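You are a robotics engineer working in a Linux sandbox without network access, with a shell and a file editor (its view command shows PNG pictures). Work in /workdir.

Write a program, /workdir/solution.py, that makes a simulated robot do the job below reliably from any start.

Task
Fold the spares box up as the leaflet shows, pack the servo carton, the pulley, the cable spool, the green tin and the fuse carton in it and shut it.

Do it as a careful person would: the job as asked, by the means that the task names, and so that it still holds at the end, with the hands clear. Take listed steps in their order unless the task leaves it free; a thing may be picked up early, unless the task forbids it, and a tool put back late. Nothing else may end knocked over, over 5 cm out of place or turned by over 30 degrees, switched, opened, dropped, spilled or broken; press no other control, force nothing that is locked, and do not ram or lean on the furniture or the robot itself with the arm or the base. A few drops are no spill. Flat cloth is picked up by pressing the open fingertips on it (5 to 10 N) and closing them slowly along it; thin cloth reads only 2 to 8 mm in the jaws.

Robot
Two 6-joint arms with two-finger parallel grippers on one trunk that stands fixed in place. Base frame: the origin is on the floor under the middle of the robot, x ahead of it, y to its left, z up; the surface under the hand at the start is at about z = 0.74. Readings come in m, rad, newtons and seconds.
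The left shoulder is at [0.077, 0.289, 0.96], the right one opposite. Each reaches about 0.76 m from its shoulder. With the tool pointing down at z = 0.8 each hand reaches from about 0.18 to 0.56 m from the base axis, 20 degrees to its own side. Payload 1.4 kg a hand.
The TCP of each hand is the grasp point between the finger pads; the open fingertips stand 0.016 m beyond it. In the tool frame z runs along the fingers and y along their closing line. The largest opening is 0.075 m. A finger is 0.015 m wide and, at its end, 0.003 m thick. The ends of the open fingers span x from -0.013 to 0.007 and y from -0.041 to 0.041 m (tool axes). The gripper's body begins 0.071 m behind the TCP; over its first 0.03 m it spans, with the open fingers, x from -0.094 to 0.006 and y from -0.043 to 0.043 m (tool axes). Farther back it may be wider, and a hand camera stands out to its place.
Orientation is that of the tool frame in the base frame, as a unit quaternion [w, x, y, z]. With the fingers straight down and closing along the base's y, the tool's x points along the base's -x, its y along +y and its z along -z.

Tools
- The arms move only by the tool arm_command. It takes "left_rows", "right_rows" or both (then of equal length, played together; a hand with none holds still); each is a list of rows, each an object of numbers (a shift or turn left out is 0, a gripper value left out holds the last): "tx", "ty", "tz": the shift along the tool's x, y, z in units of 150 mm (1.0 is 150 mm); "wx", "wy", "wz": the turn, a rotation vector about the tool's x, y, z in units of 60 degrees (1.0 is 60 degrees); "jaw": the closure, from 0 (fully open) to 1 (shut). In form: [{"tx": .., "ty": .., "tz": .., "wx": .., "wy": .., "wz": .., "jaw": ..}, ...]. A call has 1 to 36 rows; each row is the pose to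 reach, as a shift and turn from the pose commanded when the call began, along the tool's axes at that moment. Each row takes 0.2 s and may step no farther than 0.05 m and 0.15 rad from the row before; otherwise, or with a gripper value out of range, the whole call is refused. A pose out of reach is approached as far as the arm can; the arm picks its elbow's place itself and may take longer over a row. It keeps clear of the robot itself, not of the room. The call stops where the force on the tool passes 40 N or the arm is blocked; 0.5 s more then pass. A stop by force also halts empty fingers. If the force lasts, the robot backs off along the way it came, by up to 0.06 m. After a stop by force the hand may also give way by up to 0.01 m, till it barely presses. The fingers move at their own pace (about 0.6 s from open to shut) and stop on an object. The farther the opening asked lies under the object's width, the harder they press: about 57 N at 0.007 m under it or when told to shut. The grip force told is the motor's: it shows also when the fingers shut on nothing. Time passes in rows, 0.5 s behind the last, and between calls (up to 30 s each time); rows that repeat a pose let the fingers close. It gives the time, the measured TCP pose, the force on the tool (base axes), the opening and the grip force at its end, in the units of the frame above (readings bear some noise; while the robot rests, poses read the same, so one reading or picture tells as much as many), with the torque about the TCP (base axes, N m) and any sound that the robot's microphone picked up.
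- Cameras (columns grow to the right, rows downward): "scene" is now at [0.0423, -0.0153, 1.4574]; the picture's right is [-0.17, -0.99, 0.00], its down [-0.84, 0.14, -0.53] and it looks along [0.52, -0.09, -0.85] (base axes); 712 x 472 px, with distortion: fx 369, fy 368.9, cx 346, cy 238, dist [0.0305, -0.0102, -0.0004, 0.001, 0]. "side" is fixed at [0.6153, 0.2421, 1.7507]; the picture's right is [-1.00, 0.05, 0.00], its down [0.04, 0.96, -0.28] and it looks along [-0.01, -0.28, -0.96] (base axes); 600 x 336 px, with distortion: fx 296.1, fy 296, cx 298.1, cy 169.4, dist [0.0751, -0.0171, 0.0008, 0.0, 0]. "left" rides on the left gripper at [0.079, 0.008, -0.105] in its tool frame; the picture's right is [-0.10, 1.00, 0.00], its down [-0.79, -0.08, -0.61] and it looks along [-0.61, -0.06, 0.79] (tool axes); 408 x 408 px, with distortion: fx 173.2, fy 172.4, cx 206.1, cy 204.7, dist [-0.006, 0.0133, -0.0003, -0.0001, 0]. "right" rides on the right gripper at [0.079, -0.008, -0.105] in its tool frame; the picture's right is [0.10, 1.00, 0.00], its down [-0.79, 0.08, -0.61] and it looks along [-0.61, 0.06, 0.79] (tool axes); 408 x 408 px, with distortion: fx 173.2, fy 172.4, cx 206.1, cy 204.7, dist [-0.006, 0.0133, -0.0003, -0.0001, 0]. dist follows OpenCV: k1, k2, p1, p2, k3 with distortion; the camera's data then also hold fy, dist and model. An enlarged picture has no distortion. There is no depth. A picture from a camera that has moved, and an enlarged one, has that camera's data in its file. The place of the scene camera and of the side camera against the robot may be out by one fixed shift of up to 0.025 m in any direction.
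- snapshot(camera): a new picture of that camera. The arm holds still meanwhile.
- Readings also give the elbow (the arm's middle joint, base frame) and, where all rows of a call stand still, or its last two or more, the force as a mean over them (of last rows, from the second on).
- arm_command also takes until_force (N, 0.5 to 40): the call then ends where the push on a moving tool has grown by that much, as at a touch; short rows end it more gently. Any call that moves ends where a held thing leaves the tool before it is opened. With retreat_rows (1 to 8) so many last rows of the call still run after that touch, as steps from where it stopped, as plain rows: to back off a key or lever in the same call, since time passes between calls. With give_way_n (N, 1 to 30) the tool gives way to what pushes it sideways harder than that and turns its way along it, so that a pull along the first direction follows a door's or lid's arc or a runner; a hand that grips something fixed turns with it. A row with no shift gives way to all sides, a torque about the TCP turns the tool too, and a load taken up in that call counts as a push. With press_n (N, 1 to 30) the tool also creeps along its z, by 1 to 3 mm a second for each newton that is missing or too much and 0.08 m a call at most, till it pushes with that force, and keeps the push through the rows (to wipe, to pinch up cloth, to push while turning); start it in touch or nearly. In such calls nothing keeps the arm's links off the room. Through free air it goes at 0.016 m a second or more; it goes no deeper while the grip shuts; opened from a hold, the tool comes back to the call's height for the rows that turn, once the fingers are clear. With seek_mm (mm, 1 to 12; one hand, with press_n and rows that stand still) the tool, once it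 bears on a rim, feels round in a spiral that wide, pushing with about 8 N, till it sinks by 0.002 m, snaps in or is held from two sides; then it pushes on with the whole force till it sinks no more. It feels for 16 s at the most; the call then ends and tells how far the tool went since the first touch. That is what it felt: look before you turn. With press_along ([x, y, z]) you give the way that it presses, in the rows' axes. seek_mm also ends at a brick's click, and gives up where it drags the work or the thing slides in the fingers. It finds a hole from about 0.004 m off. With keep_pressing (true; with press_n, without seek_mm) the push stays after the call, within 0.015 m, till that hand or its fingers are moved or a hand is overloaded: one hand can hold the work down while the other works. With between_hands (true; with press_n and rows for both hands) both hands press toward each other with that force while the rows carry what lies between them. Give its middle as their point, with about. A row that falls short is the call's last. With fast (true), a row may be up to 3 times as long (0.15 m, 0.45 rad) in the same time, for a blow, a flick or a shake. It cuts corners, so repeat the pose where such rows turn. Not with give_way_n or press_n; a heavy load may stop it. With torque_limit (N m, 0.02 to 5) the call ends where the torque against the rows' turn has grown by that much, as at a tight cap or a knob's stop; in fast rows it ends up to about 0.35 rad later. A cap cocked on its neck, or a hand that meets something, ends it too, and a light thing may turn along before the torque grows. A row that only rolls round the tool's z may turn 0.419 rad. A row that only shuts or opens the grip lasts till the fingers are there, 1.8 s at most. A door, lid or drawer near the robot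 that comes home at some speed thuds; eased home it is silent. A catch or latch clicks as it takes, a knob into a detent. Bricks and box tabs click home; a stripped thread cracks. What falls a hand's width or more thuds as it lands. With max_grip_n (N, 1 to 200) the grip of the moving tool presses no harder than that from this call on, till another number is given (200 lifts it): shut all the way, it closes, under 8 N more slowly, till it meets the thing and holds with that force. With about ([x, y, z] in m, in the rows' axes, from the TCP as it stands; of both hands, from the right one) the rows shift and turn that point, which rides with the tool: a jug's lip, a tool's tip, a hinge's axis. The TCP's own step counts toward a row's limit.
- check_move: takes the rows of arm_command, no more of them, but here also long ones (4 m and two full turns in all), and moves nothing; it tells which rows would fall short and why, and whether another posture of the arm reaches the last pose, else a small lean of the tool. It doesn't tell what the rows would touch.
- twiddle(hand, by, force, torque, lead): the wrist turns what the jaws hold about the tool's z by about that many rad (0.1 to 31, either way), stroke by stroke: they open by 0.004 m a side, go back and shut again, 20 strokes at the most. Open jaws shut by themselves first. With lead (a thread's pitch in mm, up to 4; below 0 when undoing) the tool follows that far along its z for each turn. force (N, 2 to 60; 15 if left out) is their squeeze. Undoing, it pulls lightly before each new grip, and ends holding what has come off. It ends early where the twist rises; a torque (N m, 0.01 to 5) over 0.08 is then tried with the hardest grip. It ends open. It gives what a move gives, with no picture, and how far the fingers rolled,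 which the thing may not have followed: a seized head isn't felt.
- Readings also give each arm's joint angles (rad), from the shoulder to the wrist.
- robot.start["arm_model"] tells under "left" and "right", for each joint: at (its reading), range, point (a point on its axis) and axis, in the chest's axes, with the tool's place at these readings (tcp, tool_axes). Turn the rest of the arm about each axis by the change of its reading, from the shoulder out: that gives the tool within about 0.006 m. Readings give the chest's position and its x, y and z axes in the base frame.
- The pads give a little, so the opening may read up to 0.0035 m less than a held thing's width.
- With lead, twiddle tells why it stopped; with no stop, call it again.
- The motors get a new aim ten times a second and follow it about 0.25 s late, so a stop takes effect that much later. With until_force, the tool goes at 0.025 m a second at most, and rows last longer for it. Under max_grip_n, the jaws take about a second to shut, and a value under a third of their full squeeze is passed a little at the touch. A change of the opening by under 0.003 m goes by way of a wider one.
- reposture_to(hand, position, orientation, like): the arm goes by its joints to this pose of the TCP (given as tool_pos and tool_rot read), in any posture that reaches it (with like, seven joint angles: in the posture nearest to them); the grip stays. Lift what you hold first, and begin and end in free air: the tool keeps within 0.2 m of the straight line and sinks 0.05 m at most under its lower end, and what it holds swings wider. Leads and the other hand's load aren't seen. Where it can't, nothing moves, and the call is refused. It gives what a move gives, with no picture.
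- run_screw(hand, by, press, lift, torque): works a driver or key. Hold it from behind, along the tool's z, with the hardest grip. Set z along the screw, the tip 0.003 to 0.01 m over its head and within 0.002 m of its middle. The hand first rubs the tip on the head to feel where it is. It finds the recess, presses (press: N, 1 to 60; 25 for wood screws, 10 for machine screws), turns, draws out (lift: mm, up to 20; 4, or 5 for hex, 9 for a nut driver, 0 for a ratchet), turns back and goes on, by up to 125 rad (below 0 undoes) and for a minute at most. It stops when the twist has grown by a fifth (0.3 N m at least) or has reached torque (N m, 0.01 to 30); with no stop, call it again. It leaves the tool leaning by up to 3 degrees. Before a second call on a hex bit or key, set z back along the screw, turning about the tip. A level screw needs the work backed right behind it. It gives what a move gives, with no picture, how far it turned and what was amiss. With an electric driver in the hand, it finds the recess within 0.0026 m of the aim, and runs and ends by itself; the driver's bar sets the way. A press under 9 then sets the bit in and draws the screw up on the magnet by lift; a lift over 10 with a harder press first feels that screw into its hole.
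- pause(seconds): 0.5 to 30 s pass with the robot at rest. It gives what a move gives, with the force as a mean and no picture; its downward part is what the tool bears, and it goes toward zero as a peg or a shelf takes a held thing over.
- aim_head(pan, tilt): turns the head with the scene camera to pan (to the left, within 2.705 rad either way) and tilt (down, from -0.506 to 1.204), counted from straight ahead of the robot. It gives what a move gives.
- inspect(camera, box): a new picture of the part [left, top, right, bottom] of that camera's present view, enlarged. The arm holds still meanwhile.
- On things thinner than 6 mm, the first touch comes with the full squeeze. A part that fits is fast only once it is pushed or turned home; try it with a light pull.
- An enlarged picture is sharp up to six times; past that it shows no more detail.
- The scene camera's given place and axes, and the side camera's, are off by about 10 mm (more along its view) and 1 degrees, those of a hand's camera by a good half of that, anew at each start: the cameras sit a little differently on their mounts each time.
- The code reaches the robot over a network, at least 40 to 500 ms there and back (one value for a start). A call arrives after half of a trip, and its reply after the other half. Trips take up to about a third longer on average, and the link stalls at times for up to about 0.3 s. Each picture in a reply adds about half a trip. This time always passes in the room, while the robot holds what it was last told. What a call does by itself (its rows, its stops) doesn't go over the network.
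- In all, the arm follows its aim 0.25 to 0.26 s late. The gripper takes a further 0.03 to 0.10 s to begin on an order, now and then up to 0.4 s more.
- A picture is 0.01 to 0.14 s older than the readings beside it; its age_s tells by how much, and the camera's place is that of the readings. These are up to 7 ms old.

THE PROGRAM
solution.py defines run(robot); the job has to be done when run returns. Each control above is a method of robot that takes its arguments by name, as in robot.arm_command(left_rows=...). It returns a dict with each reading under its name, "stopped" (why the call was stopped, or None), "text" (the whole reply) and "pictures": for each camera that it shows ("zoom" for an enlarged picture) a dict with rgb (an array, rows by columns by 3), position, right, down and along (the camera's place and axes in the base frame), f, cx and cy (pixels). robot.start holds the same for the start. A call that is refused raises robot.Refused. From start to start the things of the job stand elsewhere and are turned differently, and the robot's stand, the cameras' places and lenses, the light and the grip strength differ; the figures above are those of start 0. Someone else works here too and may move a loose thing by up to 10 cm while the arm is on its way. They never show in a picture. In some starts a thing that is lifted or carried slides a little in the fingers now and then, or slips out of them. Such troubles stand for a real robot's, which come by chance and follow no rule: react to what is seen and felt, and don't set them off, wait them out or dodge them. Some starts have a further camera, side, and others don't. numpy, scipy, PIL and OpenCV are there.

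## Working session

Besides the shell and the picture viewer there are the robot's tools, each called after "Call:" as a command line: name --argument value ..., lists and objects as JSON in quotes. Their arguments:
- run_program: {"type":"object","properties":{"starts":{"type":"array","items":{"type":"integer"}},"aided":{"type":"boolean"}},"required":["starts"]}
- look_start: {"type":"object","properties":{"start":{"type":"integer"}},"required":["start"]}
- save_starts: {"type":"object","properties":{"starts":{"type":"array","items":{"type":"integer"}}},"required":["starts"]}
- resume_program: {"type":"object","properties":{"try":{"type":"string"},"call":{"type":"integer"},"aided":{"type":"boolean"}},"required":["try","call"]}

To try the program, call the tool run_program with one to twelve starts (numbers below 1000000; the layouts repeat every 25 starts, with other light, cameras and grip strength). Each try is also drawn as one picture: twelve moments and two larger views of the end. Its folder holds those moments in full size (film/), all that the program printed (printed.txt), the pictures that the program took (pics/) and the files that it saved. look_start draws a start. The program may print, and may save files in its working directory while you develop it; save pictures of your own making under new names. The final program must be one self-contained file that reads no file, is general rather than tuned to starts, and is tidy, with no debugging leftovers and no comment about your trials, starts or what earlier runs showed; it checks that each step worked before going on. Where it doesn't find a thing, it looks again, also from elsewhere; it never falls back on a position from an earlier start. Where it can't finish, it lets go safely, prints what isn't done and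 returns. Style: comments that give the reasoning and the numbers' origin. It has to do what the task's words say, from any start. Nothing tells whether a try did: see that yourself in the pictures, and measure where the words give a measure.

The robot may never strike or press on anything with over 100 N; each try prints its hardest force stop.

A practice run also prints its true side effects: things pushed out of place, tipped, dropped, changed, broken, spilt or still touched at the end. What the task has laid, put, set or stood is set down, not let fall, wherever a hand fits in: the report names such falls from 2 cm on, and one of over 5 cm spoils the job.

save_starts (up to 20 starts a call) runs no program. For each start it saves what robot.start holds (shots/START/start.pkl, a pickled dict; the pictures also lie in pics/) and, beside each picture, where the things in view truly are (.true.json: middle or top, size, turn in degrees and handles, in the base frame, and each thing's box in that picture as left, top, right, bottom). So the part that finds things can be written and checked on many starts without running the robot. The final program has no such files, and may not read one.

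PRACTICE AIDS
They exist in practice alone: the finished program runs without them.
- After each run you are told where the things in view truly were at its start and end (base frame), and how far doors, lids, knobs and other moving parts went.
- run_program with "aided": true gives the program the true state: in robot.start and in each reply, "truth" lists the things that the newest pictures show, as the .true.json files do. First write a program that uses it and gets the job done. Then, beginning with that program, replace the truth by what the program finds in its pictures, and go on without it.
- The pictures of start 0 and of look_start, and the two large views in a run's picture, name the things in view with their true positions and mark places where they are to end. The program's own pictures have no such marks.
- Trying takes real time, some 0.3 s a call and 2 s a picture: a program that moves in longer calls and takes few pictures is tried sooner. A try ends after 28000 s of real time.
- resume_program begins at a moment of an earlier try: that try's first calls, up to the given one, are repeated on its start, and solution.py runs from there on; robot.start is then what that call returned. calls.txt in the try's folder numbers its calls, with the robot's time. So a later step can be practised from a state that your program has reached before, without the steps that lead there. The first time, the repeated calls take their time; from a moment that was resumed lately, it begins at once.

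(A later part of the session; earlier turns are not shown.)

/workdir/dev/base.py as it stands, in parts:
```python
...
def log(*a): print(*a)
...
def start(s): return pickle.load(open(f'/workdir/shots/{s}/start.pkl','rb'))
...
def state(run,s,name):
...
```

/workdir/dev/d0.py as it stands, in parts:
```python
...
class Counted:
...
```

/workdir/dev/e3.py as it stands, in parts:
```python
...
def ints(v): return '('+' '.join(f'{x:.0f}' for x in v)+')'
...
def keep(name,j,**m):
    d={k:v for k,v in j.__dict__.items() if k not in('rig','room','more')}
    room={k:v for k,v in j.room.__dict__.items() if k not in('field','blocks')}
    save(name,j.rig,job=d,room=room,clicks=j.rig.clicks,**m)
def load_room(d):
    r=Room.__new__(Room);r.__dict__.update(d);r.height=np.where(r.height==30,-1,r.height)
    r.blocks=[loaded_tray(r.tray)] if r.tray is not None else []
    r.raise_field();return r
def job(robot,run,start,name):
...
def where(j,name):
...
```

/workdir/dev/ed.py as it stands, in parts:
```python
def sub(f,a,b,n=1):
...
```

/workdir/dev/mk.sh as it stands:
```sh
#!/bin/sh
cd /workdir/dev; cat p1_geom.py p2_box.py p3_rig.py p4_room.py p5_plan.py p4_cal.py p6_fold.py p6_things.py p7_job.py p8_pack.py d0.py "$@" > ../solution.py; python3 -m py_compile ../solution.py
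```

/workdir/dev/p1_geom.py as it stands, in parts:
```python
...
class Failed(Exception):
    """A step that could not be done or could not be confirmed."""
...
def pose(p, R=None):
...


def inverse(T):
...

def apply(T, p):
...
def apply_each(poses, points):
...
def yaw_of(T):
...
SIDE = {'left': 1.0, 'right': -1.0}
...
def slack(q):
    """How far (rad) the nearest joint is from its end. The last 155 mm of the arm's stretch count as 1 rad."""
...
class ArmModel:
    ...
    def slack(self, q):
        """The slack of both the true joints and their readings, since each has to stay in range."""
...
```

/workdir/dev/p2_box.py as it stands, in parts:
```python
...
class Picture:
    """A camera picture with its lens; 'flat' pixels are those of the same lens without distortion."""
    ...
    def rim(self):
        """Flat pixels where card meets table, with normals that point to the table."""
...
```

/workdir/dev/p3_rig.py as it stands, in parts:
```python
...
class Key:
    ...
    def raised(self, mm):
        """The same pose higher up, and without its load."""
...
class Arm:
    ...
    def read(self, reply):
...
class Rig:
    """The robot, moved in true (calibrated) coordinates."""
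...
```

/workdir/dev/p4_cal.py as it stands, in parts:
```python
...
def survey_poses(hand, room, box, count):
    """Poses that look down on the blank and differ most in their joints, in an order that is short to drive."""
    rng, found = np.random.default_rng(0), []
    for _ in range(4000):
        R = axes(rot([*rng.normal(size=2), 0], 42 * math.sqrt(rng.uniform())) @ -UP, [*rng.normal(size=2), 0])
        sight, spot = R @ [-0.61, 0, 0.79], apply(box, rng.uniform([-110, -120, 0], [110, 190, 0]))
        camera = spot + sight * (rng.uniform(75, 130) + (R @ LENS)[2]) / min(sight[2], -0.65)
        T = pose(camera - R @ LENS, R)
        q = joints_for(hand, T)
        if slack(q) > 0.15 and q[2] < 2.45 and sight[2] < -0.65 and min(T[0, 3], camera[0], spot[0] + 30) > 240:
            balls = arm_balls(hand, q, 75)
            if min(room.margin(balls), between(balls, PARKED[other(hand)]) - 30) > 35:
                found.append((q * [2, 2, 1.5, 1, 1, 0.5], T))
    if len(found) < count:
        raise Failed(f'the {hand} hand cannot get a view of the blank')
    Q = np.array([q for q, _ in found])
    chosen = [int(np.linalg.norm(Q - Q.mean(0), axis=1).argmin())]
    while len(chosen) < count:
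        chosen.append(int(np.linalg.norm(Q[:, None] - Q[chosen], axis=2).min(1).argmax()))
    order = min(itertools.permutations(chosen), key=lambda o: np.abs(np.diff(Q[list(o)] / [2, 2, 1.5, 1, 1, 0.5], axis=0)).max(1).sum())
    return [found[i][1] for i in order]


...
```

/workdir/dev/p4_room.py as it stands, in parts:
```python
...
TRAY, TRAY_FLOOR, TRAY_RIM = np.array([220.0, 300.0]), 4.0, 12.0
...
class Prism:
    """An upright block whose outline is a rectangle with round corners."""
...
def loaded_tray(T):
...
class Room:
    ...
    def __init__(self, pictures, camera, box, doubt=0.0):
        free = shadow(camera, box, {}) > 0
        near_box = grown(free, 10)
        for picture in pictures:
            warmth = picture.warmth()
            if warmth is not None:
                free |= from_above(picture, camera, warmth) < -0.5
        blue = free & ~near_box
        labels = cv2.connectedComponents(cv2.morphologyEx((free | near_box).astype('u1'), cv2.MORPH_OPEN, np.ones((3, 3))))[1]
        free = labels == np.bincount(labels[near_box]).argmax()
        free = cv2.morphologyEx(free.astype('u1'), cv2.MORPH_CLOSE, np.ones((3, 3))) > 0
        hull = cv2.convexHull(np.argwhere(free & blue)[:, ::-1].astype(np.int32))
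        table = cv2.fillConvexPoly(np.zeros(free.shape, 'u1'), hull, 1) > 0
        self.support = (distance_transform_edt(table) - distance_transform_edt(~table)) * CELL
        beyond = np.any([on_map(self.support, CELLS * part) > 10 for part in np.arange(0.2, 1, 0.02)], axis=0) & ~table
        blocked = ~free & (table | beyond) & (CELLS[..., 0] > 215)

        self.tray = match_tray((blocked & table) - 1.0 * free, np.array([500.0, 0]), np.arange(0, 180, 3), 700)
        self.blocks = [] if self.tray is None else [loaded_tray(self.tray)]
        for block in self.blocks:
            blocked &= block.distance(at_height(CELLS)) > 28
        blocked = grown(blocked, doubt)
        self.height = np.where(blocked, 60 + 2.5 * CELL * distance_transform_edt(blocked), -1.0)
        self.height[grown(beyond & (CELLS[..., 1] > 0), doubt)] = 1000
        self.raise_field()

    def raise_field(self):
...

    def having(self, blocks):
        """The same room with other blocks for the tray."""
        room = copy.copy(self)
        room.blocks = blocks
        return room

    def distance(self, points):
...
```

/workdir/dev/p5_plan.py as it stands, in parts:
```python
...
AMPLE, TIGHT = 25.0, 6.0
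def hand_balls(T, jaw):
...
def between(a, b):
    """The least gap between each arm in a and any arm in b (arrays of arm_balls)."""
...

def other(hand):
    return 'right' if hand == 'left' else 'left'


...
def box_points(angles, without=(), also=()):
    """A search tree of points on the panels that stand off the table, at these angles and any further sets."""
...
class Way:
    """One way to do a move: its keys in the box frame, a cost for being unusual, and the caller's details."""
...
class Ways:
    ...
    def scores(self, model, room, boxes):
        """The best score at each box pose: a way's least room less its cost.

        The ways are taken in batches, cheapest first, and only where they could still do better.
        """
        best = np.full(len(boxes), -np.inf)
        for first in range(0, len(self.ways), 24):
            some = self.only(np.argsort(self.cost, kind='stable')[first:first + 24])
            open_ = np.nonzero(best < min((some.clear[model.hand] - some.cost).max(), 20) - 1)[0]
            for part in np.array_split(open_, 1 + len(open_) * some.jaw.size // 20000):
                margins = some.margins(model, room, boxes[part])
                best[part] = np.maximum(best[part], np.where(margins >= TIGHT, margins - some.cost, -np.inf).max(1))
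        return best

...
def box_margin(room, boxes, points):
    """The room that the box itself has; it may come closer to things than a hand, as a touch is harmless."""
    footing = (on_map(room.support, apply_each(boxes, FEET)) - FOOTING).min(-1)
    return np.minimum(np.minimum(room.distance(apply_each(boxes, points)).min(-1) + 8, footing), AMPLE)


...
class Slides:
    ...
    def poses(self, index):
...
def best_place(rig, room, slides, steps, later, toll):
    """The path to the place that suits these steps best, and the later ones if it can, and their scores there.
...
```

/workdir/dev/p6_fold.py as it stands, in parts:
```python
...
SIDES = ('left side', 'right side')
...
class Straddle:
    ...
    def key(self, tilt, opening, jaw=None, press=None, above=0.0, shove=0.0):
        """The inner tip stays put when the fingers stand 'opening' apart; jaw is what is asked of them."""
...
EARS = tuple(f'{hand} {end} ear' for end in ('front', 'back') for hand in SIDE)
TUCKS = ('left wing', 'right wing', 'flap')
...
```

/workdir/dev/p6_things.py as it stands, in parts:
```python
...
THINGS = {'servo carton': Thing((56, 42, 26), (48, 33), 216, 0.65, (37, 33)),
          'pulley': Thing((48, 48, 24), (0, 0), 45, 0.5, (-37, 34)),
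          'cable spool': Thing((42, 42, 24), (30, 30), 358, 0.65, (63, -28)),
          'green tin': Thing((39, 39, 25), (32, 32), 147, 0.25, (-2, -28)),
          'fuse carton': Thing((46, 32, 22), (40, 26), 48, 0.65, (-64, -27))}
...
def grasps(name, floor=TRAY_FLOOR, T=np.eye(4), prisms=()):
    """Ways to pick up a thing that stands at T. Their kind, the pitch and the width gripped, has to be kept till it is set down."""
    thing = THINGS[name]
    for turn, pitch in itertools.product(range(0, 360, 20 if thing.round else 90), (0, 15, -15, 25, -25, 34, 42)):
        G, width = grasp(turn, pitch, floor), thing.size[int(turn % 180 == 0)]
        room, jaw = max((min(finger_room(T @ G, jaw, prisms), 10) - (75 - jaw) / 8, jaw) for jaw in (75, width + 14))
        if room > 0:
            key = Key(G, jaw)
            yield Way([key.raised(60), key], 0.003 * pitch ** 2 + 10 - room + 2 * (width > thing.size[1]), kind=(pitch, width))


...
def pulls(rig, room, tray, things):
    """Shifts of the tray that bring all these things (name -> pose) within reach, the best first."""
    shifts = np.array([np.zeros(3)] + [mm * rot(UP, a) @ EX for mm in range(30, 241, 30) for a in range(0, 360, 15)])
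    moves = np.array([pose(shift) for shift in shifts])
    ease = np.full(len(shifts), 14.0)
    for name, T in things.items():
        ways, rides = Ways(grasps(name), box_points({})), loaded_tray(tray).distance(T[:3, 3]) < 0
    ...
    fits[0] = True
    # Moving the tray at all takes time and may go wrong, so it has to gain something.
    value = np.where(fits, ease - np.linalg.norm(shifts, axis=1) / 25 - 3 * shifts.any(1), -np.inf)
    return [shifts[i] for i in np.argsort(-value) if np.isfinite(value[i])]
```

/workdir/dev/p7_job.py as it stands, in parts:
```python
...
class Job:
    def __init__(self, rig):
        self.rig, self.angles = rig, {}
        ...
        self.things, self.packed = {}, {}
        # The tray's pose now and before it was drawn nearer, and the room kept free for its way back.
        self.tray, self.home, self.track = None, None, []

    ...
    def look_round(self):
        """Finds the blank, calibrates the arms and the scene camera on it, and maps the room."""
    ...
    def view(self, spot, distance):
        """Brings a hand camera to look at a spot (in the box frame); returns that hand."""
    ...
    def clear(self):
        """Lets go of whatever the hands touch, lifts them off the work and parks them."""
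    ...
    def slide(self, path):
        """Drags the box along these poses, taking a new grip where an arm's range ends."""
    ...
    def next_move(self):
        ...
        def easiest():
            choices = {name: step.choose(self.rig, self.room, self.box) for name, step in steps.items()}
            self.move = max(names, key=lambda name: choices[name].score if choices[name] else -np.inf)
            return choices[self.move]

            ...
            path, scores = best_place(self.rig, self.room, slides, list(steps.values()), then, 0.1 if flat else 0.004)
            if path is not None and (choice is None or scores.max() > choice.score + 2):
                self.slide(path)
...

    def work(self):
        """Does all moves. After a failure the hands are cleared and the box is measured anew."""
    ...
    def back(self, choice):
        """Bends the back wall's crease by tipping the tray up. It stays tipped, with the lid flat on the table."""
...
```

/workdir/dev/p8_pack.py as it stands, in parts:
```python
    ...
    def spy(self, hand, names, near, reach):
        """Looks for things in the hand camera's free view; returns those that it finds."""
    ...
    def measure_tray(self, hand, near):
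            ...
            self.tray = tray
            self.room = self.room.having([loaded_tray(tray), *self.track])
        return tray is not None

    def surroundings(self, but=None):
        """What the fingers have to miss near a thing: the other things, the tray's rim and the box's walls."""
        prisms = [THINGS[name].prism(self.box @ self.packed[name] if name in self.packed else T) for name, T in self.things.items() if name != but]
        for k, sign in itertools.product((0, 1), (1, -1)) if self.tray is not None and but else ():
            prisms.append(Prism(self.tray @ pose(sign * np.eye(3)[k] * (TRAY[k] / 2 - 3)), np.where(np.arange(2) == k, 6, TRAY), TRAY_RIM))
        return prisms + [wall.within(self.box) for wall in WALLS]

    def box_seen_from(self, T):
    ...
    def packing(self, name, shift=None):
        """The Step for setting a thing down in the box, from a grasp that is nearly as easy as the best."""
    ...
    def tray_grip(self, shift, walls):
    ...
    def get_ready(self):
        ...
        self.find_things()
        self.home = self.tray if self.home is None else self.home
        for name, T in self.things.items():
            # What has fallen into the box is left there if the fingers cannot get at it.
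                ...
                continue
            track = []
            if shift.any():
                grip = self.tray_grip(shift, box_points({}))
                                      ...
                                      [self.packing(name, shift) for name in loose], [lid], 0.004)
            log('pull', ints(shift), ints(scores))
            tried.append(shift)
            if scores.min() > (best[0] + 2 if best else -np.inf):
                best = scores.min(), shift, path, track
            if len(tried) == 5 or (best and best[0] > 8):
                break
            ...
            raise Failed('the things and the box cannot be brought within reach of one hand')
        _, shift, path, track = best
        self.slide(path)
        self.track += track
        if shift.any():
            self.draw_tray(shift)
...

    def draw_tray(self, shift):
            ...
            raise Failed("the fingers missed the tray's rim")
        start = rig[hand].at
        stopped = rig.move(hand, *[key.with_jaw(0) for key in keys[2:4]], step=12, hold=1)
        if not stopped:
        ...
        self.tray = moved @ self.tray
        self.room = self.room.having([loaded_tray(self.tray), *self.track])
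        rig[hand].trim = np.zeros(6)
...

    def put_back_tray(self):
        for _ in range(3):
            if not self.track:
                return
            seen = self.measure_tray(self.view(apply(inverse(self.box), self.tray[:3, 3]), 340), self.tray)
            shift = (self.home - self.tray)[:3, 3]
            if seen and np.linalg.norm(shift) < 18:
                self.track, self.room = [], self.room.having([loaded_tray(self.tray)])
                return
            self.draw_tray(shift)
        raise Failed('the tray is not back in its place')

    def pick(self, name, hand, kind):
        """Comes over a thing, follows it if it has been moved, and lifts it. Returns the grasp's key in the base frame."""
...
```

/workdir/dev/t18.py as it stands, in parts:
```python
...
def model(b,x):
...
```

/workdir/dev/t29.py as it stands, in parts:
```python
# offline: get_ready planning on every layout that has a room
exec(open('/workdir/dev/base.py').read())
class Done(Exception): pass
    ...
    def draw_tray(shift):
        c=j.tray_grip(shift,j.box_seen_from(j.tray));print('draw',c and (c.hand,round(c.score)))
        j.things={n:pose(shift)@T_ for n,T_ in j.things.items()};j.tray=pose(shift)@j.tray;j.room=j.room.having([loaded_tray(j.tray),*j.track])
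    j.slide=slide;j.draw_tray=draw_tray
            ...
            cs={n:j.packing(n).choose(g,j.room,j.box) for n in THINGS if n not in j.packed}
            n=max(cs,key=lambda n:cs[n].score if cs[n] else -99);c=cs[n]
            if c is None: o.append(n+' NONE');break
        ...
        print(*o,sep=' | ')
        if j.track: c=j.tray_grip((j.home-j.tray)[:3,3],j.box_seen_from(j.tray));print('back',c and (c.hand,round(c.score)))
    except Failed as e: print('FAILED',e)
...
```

```bash
cd /workdir/dev; cat > /tmp/x.py <<'E'
import sys;sys.path.insert(0,'/workdir/dev')
from ed import *
sub('p4_room.py','''    def having(self, blocks):
        """The same room with other blocks for the tray."""
        room = copy.copy(self)
        room.blocks = blocks
        return room
''','''    def having(self, blocks=None, reserved=None):
        """The same room with other blocks for the tray, or with other space that the box has to keep out of."""
        room = copy.copy(self)
        room.blocks = self.blocks if blocks is None else blocks
        room.reserved = self.reserved if reserved is None else reserved
        return room
''')
sub('p4_room.py',"        self.blocks = [] if self.tray is None else [loaded_tray(self.tray)]\n","        self.blocks, self.reserved = [] if self.tray is None else [loaded_tray(self.tray)], []\n")
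sub('e3.py',"    r.raise_field();return r","    r.reserved=d.get('reserved',[]);r.raise_field();return r")
sub('e3.py',"('field','blocks')","('field','blocks','reserved')")
sub('p5_plan.py','''    return np.minimum(np.minimum(room.distance(apply_each(boxes, points)).min(-1) + 8, footing), AMPLE)
''','''    points = apply_each(boxes, points)
    gaps = np.min([space.distance(points).min(-1) for space in (room, *room.reserved)], axis=0)
    return np.minimum(np.minimum(gaps + 8, footing), AMPLE)
''')
sub('p5_plan.py','''def other(hand):''','''class Sweep:
    """The space that a hand takes up at these tool poses."""

    def __init__(self, poses, jaw):
        self.middles = cKDTree(hand_balls(np.array(poses), jaw).reshape(-1, 3))

    def distance(self, points):
        return self.middles.query(points, distance_upper_bound=60)[0] - 32


def other(hand):''')
sub('p8_pack.py',"self.room.having([loaded_tray(tray), *self.track])","self.room.having([loaded_tray(tray)])")
sub('p8_pack.py',"self.room.having([loaded_tray(self.tray), *self.track])","self.room.having([loaded_tray(self.tray)])")
sub('t29.py',"j.room.having([loaded_tray(j.tray),*j.track])","j.room.having([loaded_tray(j.tray)])")
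sub('t29.py',"if j.track:","if j.room.reserved:")
sub('t29.py',"n=max(cs,","n=min(cs,")
between('p8_pack.py',"            track = []\n","            log('pull'",'''            room = self.room
            if shift.any():
                grip = self.tray_grip(shift, box_points({}))
                if grip is None:
                    continue
                # The box has to keep off the tray's whole track and that of the hand on its rim.
                track = [loaded_tray(pose(shift * part) @ self.tray) for part in (0, 0.5, 1)]
                room = room.having(reserved=[*room.reserved, *track, Sweep([self.tray @ key.T for key in grip.way.keys], 30)])
            path, scores = best_place(self.rig, room, slides, [self.packing(name, shift) for name in loose], [lid], 0.004)
''')
sub('p8_pack.py',"best = scores.min(), shift, path, track","best = scores.min(), shift, path, room")
sub('p8_pack.py',"""        _, shift, path, track = best
        self.slide(path)
        self.track += track
""","""        _, shift, path, room = best
        self.slide(path)
        self.room = room
""")
sub('p8_pack.py',"(best and best[0] > 8)","(best and best[0] > 13)")
sub('p8_pack.py',"            if not self.track:\n","            if not self.room.reserved:\n")
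sub('p8_pack.py',"self.track, self.room = [], self.room.having([loaded_tray(self.tray)])","self.room = self.room.having(reserved=[])")
sub('p7_job.py',"""        # The tray's pose now and before it was drawn nearer, and the room kept free for its way back.
        self.tray, self.home, self.track = None, None, []""","""        # The tray's pose now and before it was drawn nearer.
        self.tray = self.home = None""")
sub('p7_job.py',"""            self.move = max(names, key=lambda name: choices[name].score if choices[name] else -np.inf)
""","""            # The box fills up as it is packed, so there the hardest thing goes first.
            self.move = (min if names[0] in THINGS else max)(names, key=lambda name: choices[name].score if choices[name] else -np.inf)
""")
sub('p7_job.py',"(choice is None or scores.max() > choice.score + 2)","(choice is None or (scores.min() if self.move in THINGS else scores.max()) > choice.score + 2)")
sub('p6_things.py',"ease = np.full(len(shifts), 14.0)","ease = np.full(len(shifts), 20.0)")
sub('p6_things.py',"np.linalg.norm(shifts, axis=1) / 25 - 3 * shifts.any(1)","np.linalg.norm(shifts, axis=1) / 40 - 3 * shifts.any(1)")
sub('p6_things.py',"yield Way([key.raised(60), key], 0.003 * pitch ** 2 +","yield Way([key.raised(60), key], 0.005 * pitch ** 2 +")
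sub('p5_plan.py',"min((some.clear[model.hand] - some.cost).max(), 20) - 1","min((some.clear[model.hand] - some.cost).max(), 21) - 1")
E
python3 /tmp/x.py; (python3 t29.py 0 3 6 7 10 2 13 5 15 17 | grep -v '^place' > /tmp/a.txt &  python3 t29.py 1 4 11 20 21 8 19 12 14 16| grep -v '^place' > /tmp/b.txt; wait); cat /tmp/a.txt /tmp/b.txt | tr '\n' ' ' | sed 's/-- /\n/g'; python3 -c "
import cv2,numpy as np;cv2.imwrite('a.png',np.vstack([cv2.imread('m0.png'),cv2.imread('m1.png')]))"
```

```text
0 pull (-182 105 0) (23 25 23 25 14) draw ('left', 1) fu l14 p15 g20 | gr l22 p0 g25 | ca l8 p-15 g15 | se l23 p25 g18 | pu l23 p0 g25 back ('left', 1) 47 s 
3 pull (-145 -39 0) (21 25 16 25 21) draw ('left', 21) ca r16 p34 g19 | se r21 p34 g18 | fu r21 p34 g16 | gr r18 p15 g24 | pu r25 p0 g23 back ('left', 21) 41 s 
6 pull (-174 -47 0) (21 21 19 21 9) pull (-203 54 0) (25 25 23 25 13) pull (-182 -105 0) (19 17 11 19 5) pull (-156 90 0) (23 23 21 21 8) pull (-240 0 0) (25 25 23 25 13) draw ('right', 18) fu r13 p34 g17 | ca r23 p-25 g19 | gr r22 p25 g22 | se r25 p0 g23 | pu r24 p0 g25 back ('right', 20) 63 s 
7 pull (-145 39 0) (21 14 16 23 14) draw ('right', 17) pu l14 p42 g16 | fu r14 p0 g18 | ca r16 p34 g18 | se l21 p34 g17 | gr l23 p25 g22 back ('right', 17) 40 s 
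10 pull (-180 0 0) (24 23 17 24 21) draw ('left', 20) ca l17 p0 g25 | fu r21 p34 g16 | gr r22 p25 g21 | pu l23 p25 g22 | se l24 p15 g24 back ('left', 24) 42 s 
2 pull (-52 -30 0) (25 21 23 22 21) draw ('right', 24) pu r21 p34 g19 | fu r21 p34 g10 | gr r16 p34 g19 | ca r12 p34 g19 | se r25 p0 g23 back ('right', 24) 33 s 
13 pull (-130 -75 0) (21 25 23 25 10) pull (-87 -23 0) (21 23 16 25 -inf) pull (-150 0 0) (12 25 14 25 15) pull (-182 -105 0) (23 23 21 23 19) draw ('right', 15) fu r19 p-15 g22 | ca r21 p-25 g18 | gr r20 p25 g22 | se r23 p15 g22 | pu r23 p0 g25 back ('right', 16) 53 s 
5 pull (-87 23 0) (25 23 17 25 21) draw ('left', 20) ca l17 p0 g25 | fu l21 p-25 g19 | gr l19 p0 g25 | pu l23 p25 g22 | se l24 p15 g20 back ('left', 25) 52 s 
15 pull (0 0 0) (24 24 22 25 24) ca l22 p-15 g24 | fu l23 p0 g21 | gr l19 p15 g24 | se l19 p25 g20 | pu l21 p15 g24 55 s 
17 pull (0 0 0) (24 25 23 25 24) ca l23 p-25 g21 | se l24 p15 g16 | fu l24 p-15 g12 | gr l19 p15 g24 | pu l23 p0 g25 53 s 
1 pull (-78 -45 0) (21 25 16 25 21) draw ('left', 21) ca r16 p34 g19 | se r21 p34 g17 | fu r21 p34 g16 | gr r18 p15 g24 | pu r25 p0 g23 back ('left', 22) 43 s 
4 pull (-120 0 0) (11 23 23 9 21) pull (-104 -60 0) (25 20 23 22 21) draw ('left', 15) fu r19 p25 g20 | pu r20 p42 g16 | gr r20 p34 g19 | ca r14 p0 g23 | se r24 p15 g22 back ('left', 18) 44 s 
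11 pull (-203 -54 0) (23 25 23 25 21) draw ('right', 18) fu r21 p34 g16 | gr r19 p25 g22 | ca r9 p0 g25 | se r23 p25 g11 | pu r24 p0 g25 back ('right', 18) 40 s 
20 pull (-180 0 0) (25 25 16 22 15) draw ('left', 16) fu l15 p25 g19 | ca r16 p34 g19 | gr r22 p34 g12 | se r25 p0 g23 | pu r25 p0 g24 back ('left', 20) 42 s 
21 pull (-116 31 0) (12 20 15 24 21) pull (-106 106 0) (20 18 12 20 10) pull (-116 -31 0) (20 20 23 25 21) draw ('left', 24) pu r20 p42 g16 | se r20 p42 g14 | ca r18 p-15 g22 | fu r21 p34 g16 | gr r19 p25 g22 back ('left', 24) 54 s 
8 pull (-104 -60 0) (17 21 13 25 21) draw ('right', 23) ca r13 p25 g22 | se l17 p42 g13 | pu r21 p34 g19 | fu r21 p34 g13 | gr r22 p25 g22 back ('right', 23) 33 s 
19 pull (-87 -23 0) (25 25 23 23 21) draw ('right', 19) fu r21 p34 g16 | gr r19 p25 g18 | ca r14 p0 g25 | se r25 p0 g23 | pu r24 p0 g16 back ('right', 24) 36 s 
12 pull (0 0 0) (23 24 16 23 22) pulley NONE 34 s 
14 pull (0 0 0) (24 25 22 25 22) fu l22 p-15 g22 | ca l22 p-15 g24 | gr l20 p15 g24 | se l24 p15 g14 | pu l25 p0 g25 54 s 
16 pull (0 0 0) (25 25 22 25 24) ca l22 p-15 g24 | fu l24 p-15 g22 | gr l19 p15 g24 | pu l24 p15 g24 | se l25 p0 g21 59 s 
```

View /workdir/dev/a.png

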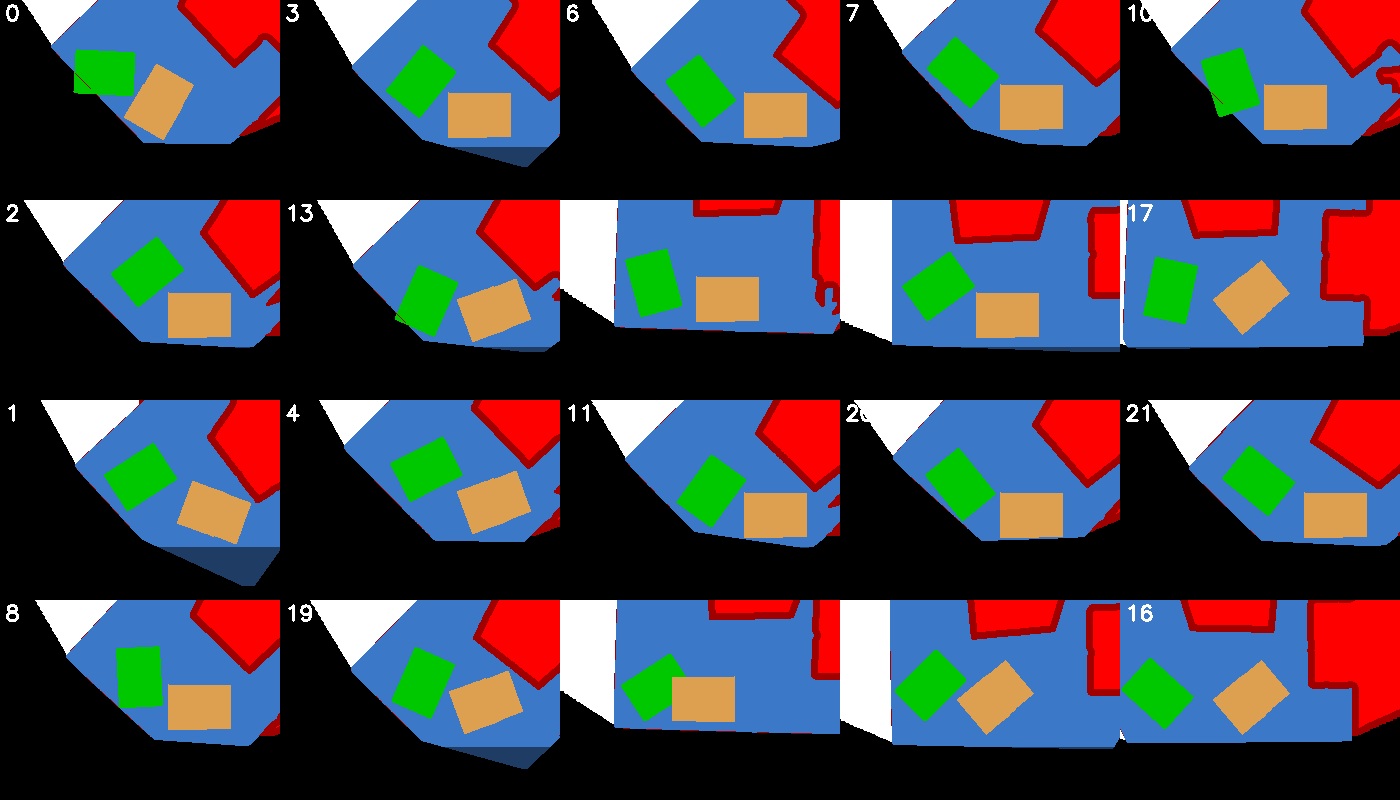

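```bash
cd /workdir/dev; cat > /tmp/x.py <<'E'
import sys;sys.path.insert(0,'/workdir/dev')
from ed import *
between('p8_pack.py',"            room = self.room\n            if shift.any():","            path, scores = best_place",'''            # Even the raised lid has to keep off the tray and its track, and off that of the hand on its rim.
            reserved = [Prism(pose(shift * part) @ self.tray, TRAY, 200) for part in (0, 0.5, 1) if self.tray is not None]
            if shift.any():
                grip = self.tray_grip(shift, box_points({}))
                if grip is None:
                    continue
                reserved.append(Sweep([self.tray @ key.T for key in grip.way.keys], 30))
            room = self.room.having(reserved=self.room.reserved + reserved)
''')
between('p8_pack.py',"    def put_back_tray(self):","    def pick(",'''    def put_back_tray(self):
        for _ in range(4):
            seen = self.drawn and self.measure_tray(self.view(apply(inverse(self.box), self.tray[:3, 3]), 340), self.tray)
            if not self.drawn or (seen and np.linalg.norm((self.home - self.tray)[:3, 3]) < 18):
                self.drawn, self.room = False, self.room.having(reserved=[])
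                return
            self.draw_tray((self.home - self.tray)[:3, 3])
        raise Failed('the tray is not back in its place')

''')
sub('p8_pack.py',"        self.home = self.tray if self.home is None else self.home\n","        self.home = self.home if self.drawn else self.tray\n")
sub('p8_pack.py',"        start = rig[hand].at\n","        start, self.drawn = rig[hand].at, True\n")
sub('p7_job.py',"        self.tray = self.home = None\n","        self.tray, self.home, self.drawn = None, None, False\n")
sub('t29.py',"if j.room.reserved:","if j.home is not j.tray:")
sub('p6_things.py',"- 3 * shifts.any(1)","- 5 * shifts.any(1)")
sub('p8_pack.py',"(best and best[0] > 13)","(best and best[0] > 10)")
sub('p4_cal.py',"""    rng, found = np.random.default_rng(0), []
    for _ in range(4000):
""","""    rng, found = np.random.default_rng(0), []
    for tries in range(16000):
        if tries >= 4000 and len(found) > 3 * count:
            break
""")
sub('p4_cal.py',"""        if slack(q) > 0.15 and q[2] < 2.45""","""        easy = 1.0 if tries < 4000 else 0.6
        if slack(q) > 0.15 * easy and q[2] < 2.45""")
sub('p4_cal.py',"- 30) > 35:","- 30) > 35 * easy:")
E
python3 /tmp/x.py; grep -n "FAILED\|blank" ../runs/056_start6/log.txt | head -20; cat > t31.py <<'E'
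exec(open('/workdir/dev/base.py').read())
st=start(6);p=Picture(st['pictures']['scene'])
j,g=state(54,6,'cal')
for h in SIDE:
    t=time.time();P=survey_poses(h,j.room,j.box,7);print(h,[ints(T_[:3,3]) for T_ in P],time.time()-t)
E
python3 t31.py
cat > e5.py <<'E'
def best_place(rig,room,slides,steps,later,toll): return [0],np.zeros(len(steps))+20
def box_margin(room,boxes,points): return np.zeros(np.shape(boxes)[:-2])+AMPLE
Slides=Shifts=lambda *a:None
_ps=plan_step
plan_step=lambda n,a:None
@guarded
def run(robot):
    j=Job(Rig(Counted(robot)))
    j.look_round();keep('cal',j);log('room tray',ints([*j.tray[:2,3],yaw_of(j.tray)]))
    j.done=set(SIDES+EARS+TUCKS+('top','front','tabs','back','floor','lid'))
    j.angles={}
    try: j.work()
    finally:
        h=j.view([0,0,0],240);j.spy(h,list(THINGS),j.box[:3,3],110);log([where(j,n) for n in THINGS])
    log('DONE')
E
./mk.sh e3.py e5.py
```

```text
2:blank 497 0.99
3:FAILED the left hand cannot get a view of the blank
4:blank 497 0.98
5:FAILED the left hand cannot get a view of the blank
6:blank 496 0.98
7:FAILED the left hand cannot get a view of the blank
8:blank 496 0.98
9:FAILED the left hand cannot get a view of the blank
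17:<run_path>.Failed: the left hand cannot get a view of the blank
left ['(385 -64 846)', '(440 -202 821)', '(355 24 862)', '(380 -78 856)', '(317 -62 825)', '(280 -83 823)', '(268 -137 844)'] 4.250657081604004
right ['(287 -170 822)', '(385 -321 820)', '(326 -452 864)', '(332 -269 823)', '(350 -229 829)', '(291 -362 868)', '(406 -246 857)'] 2.545569658279419
```

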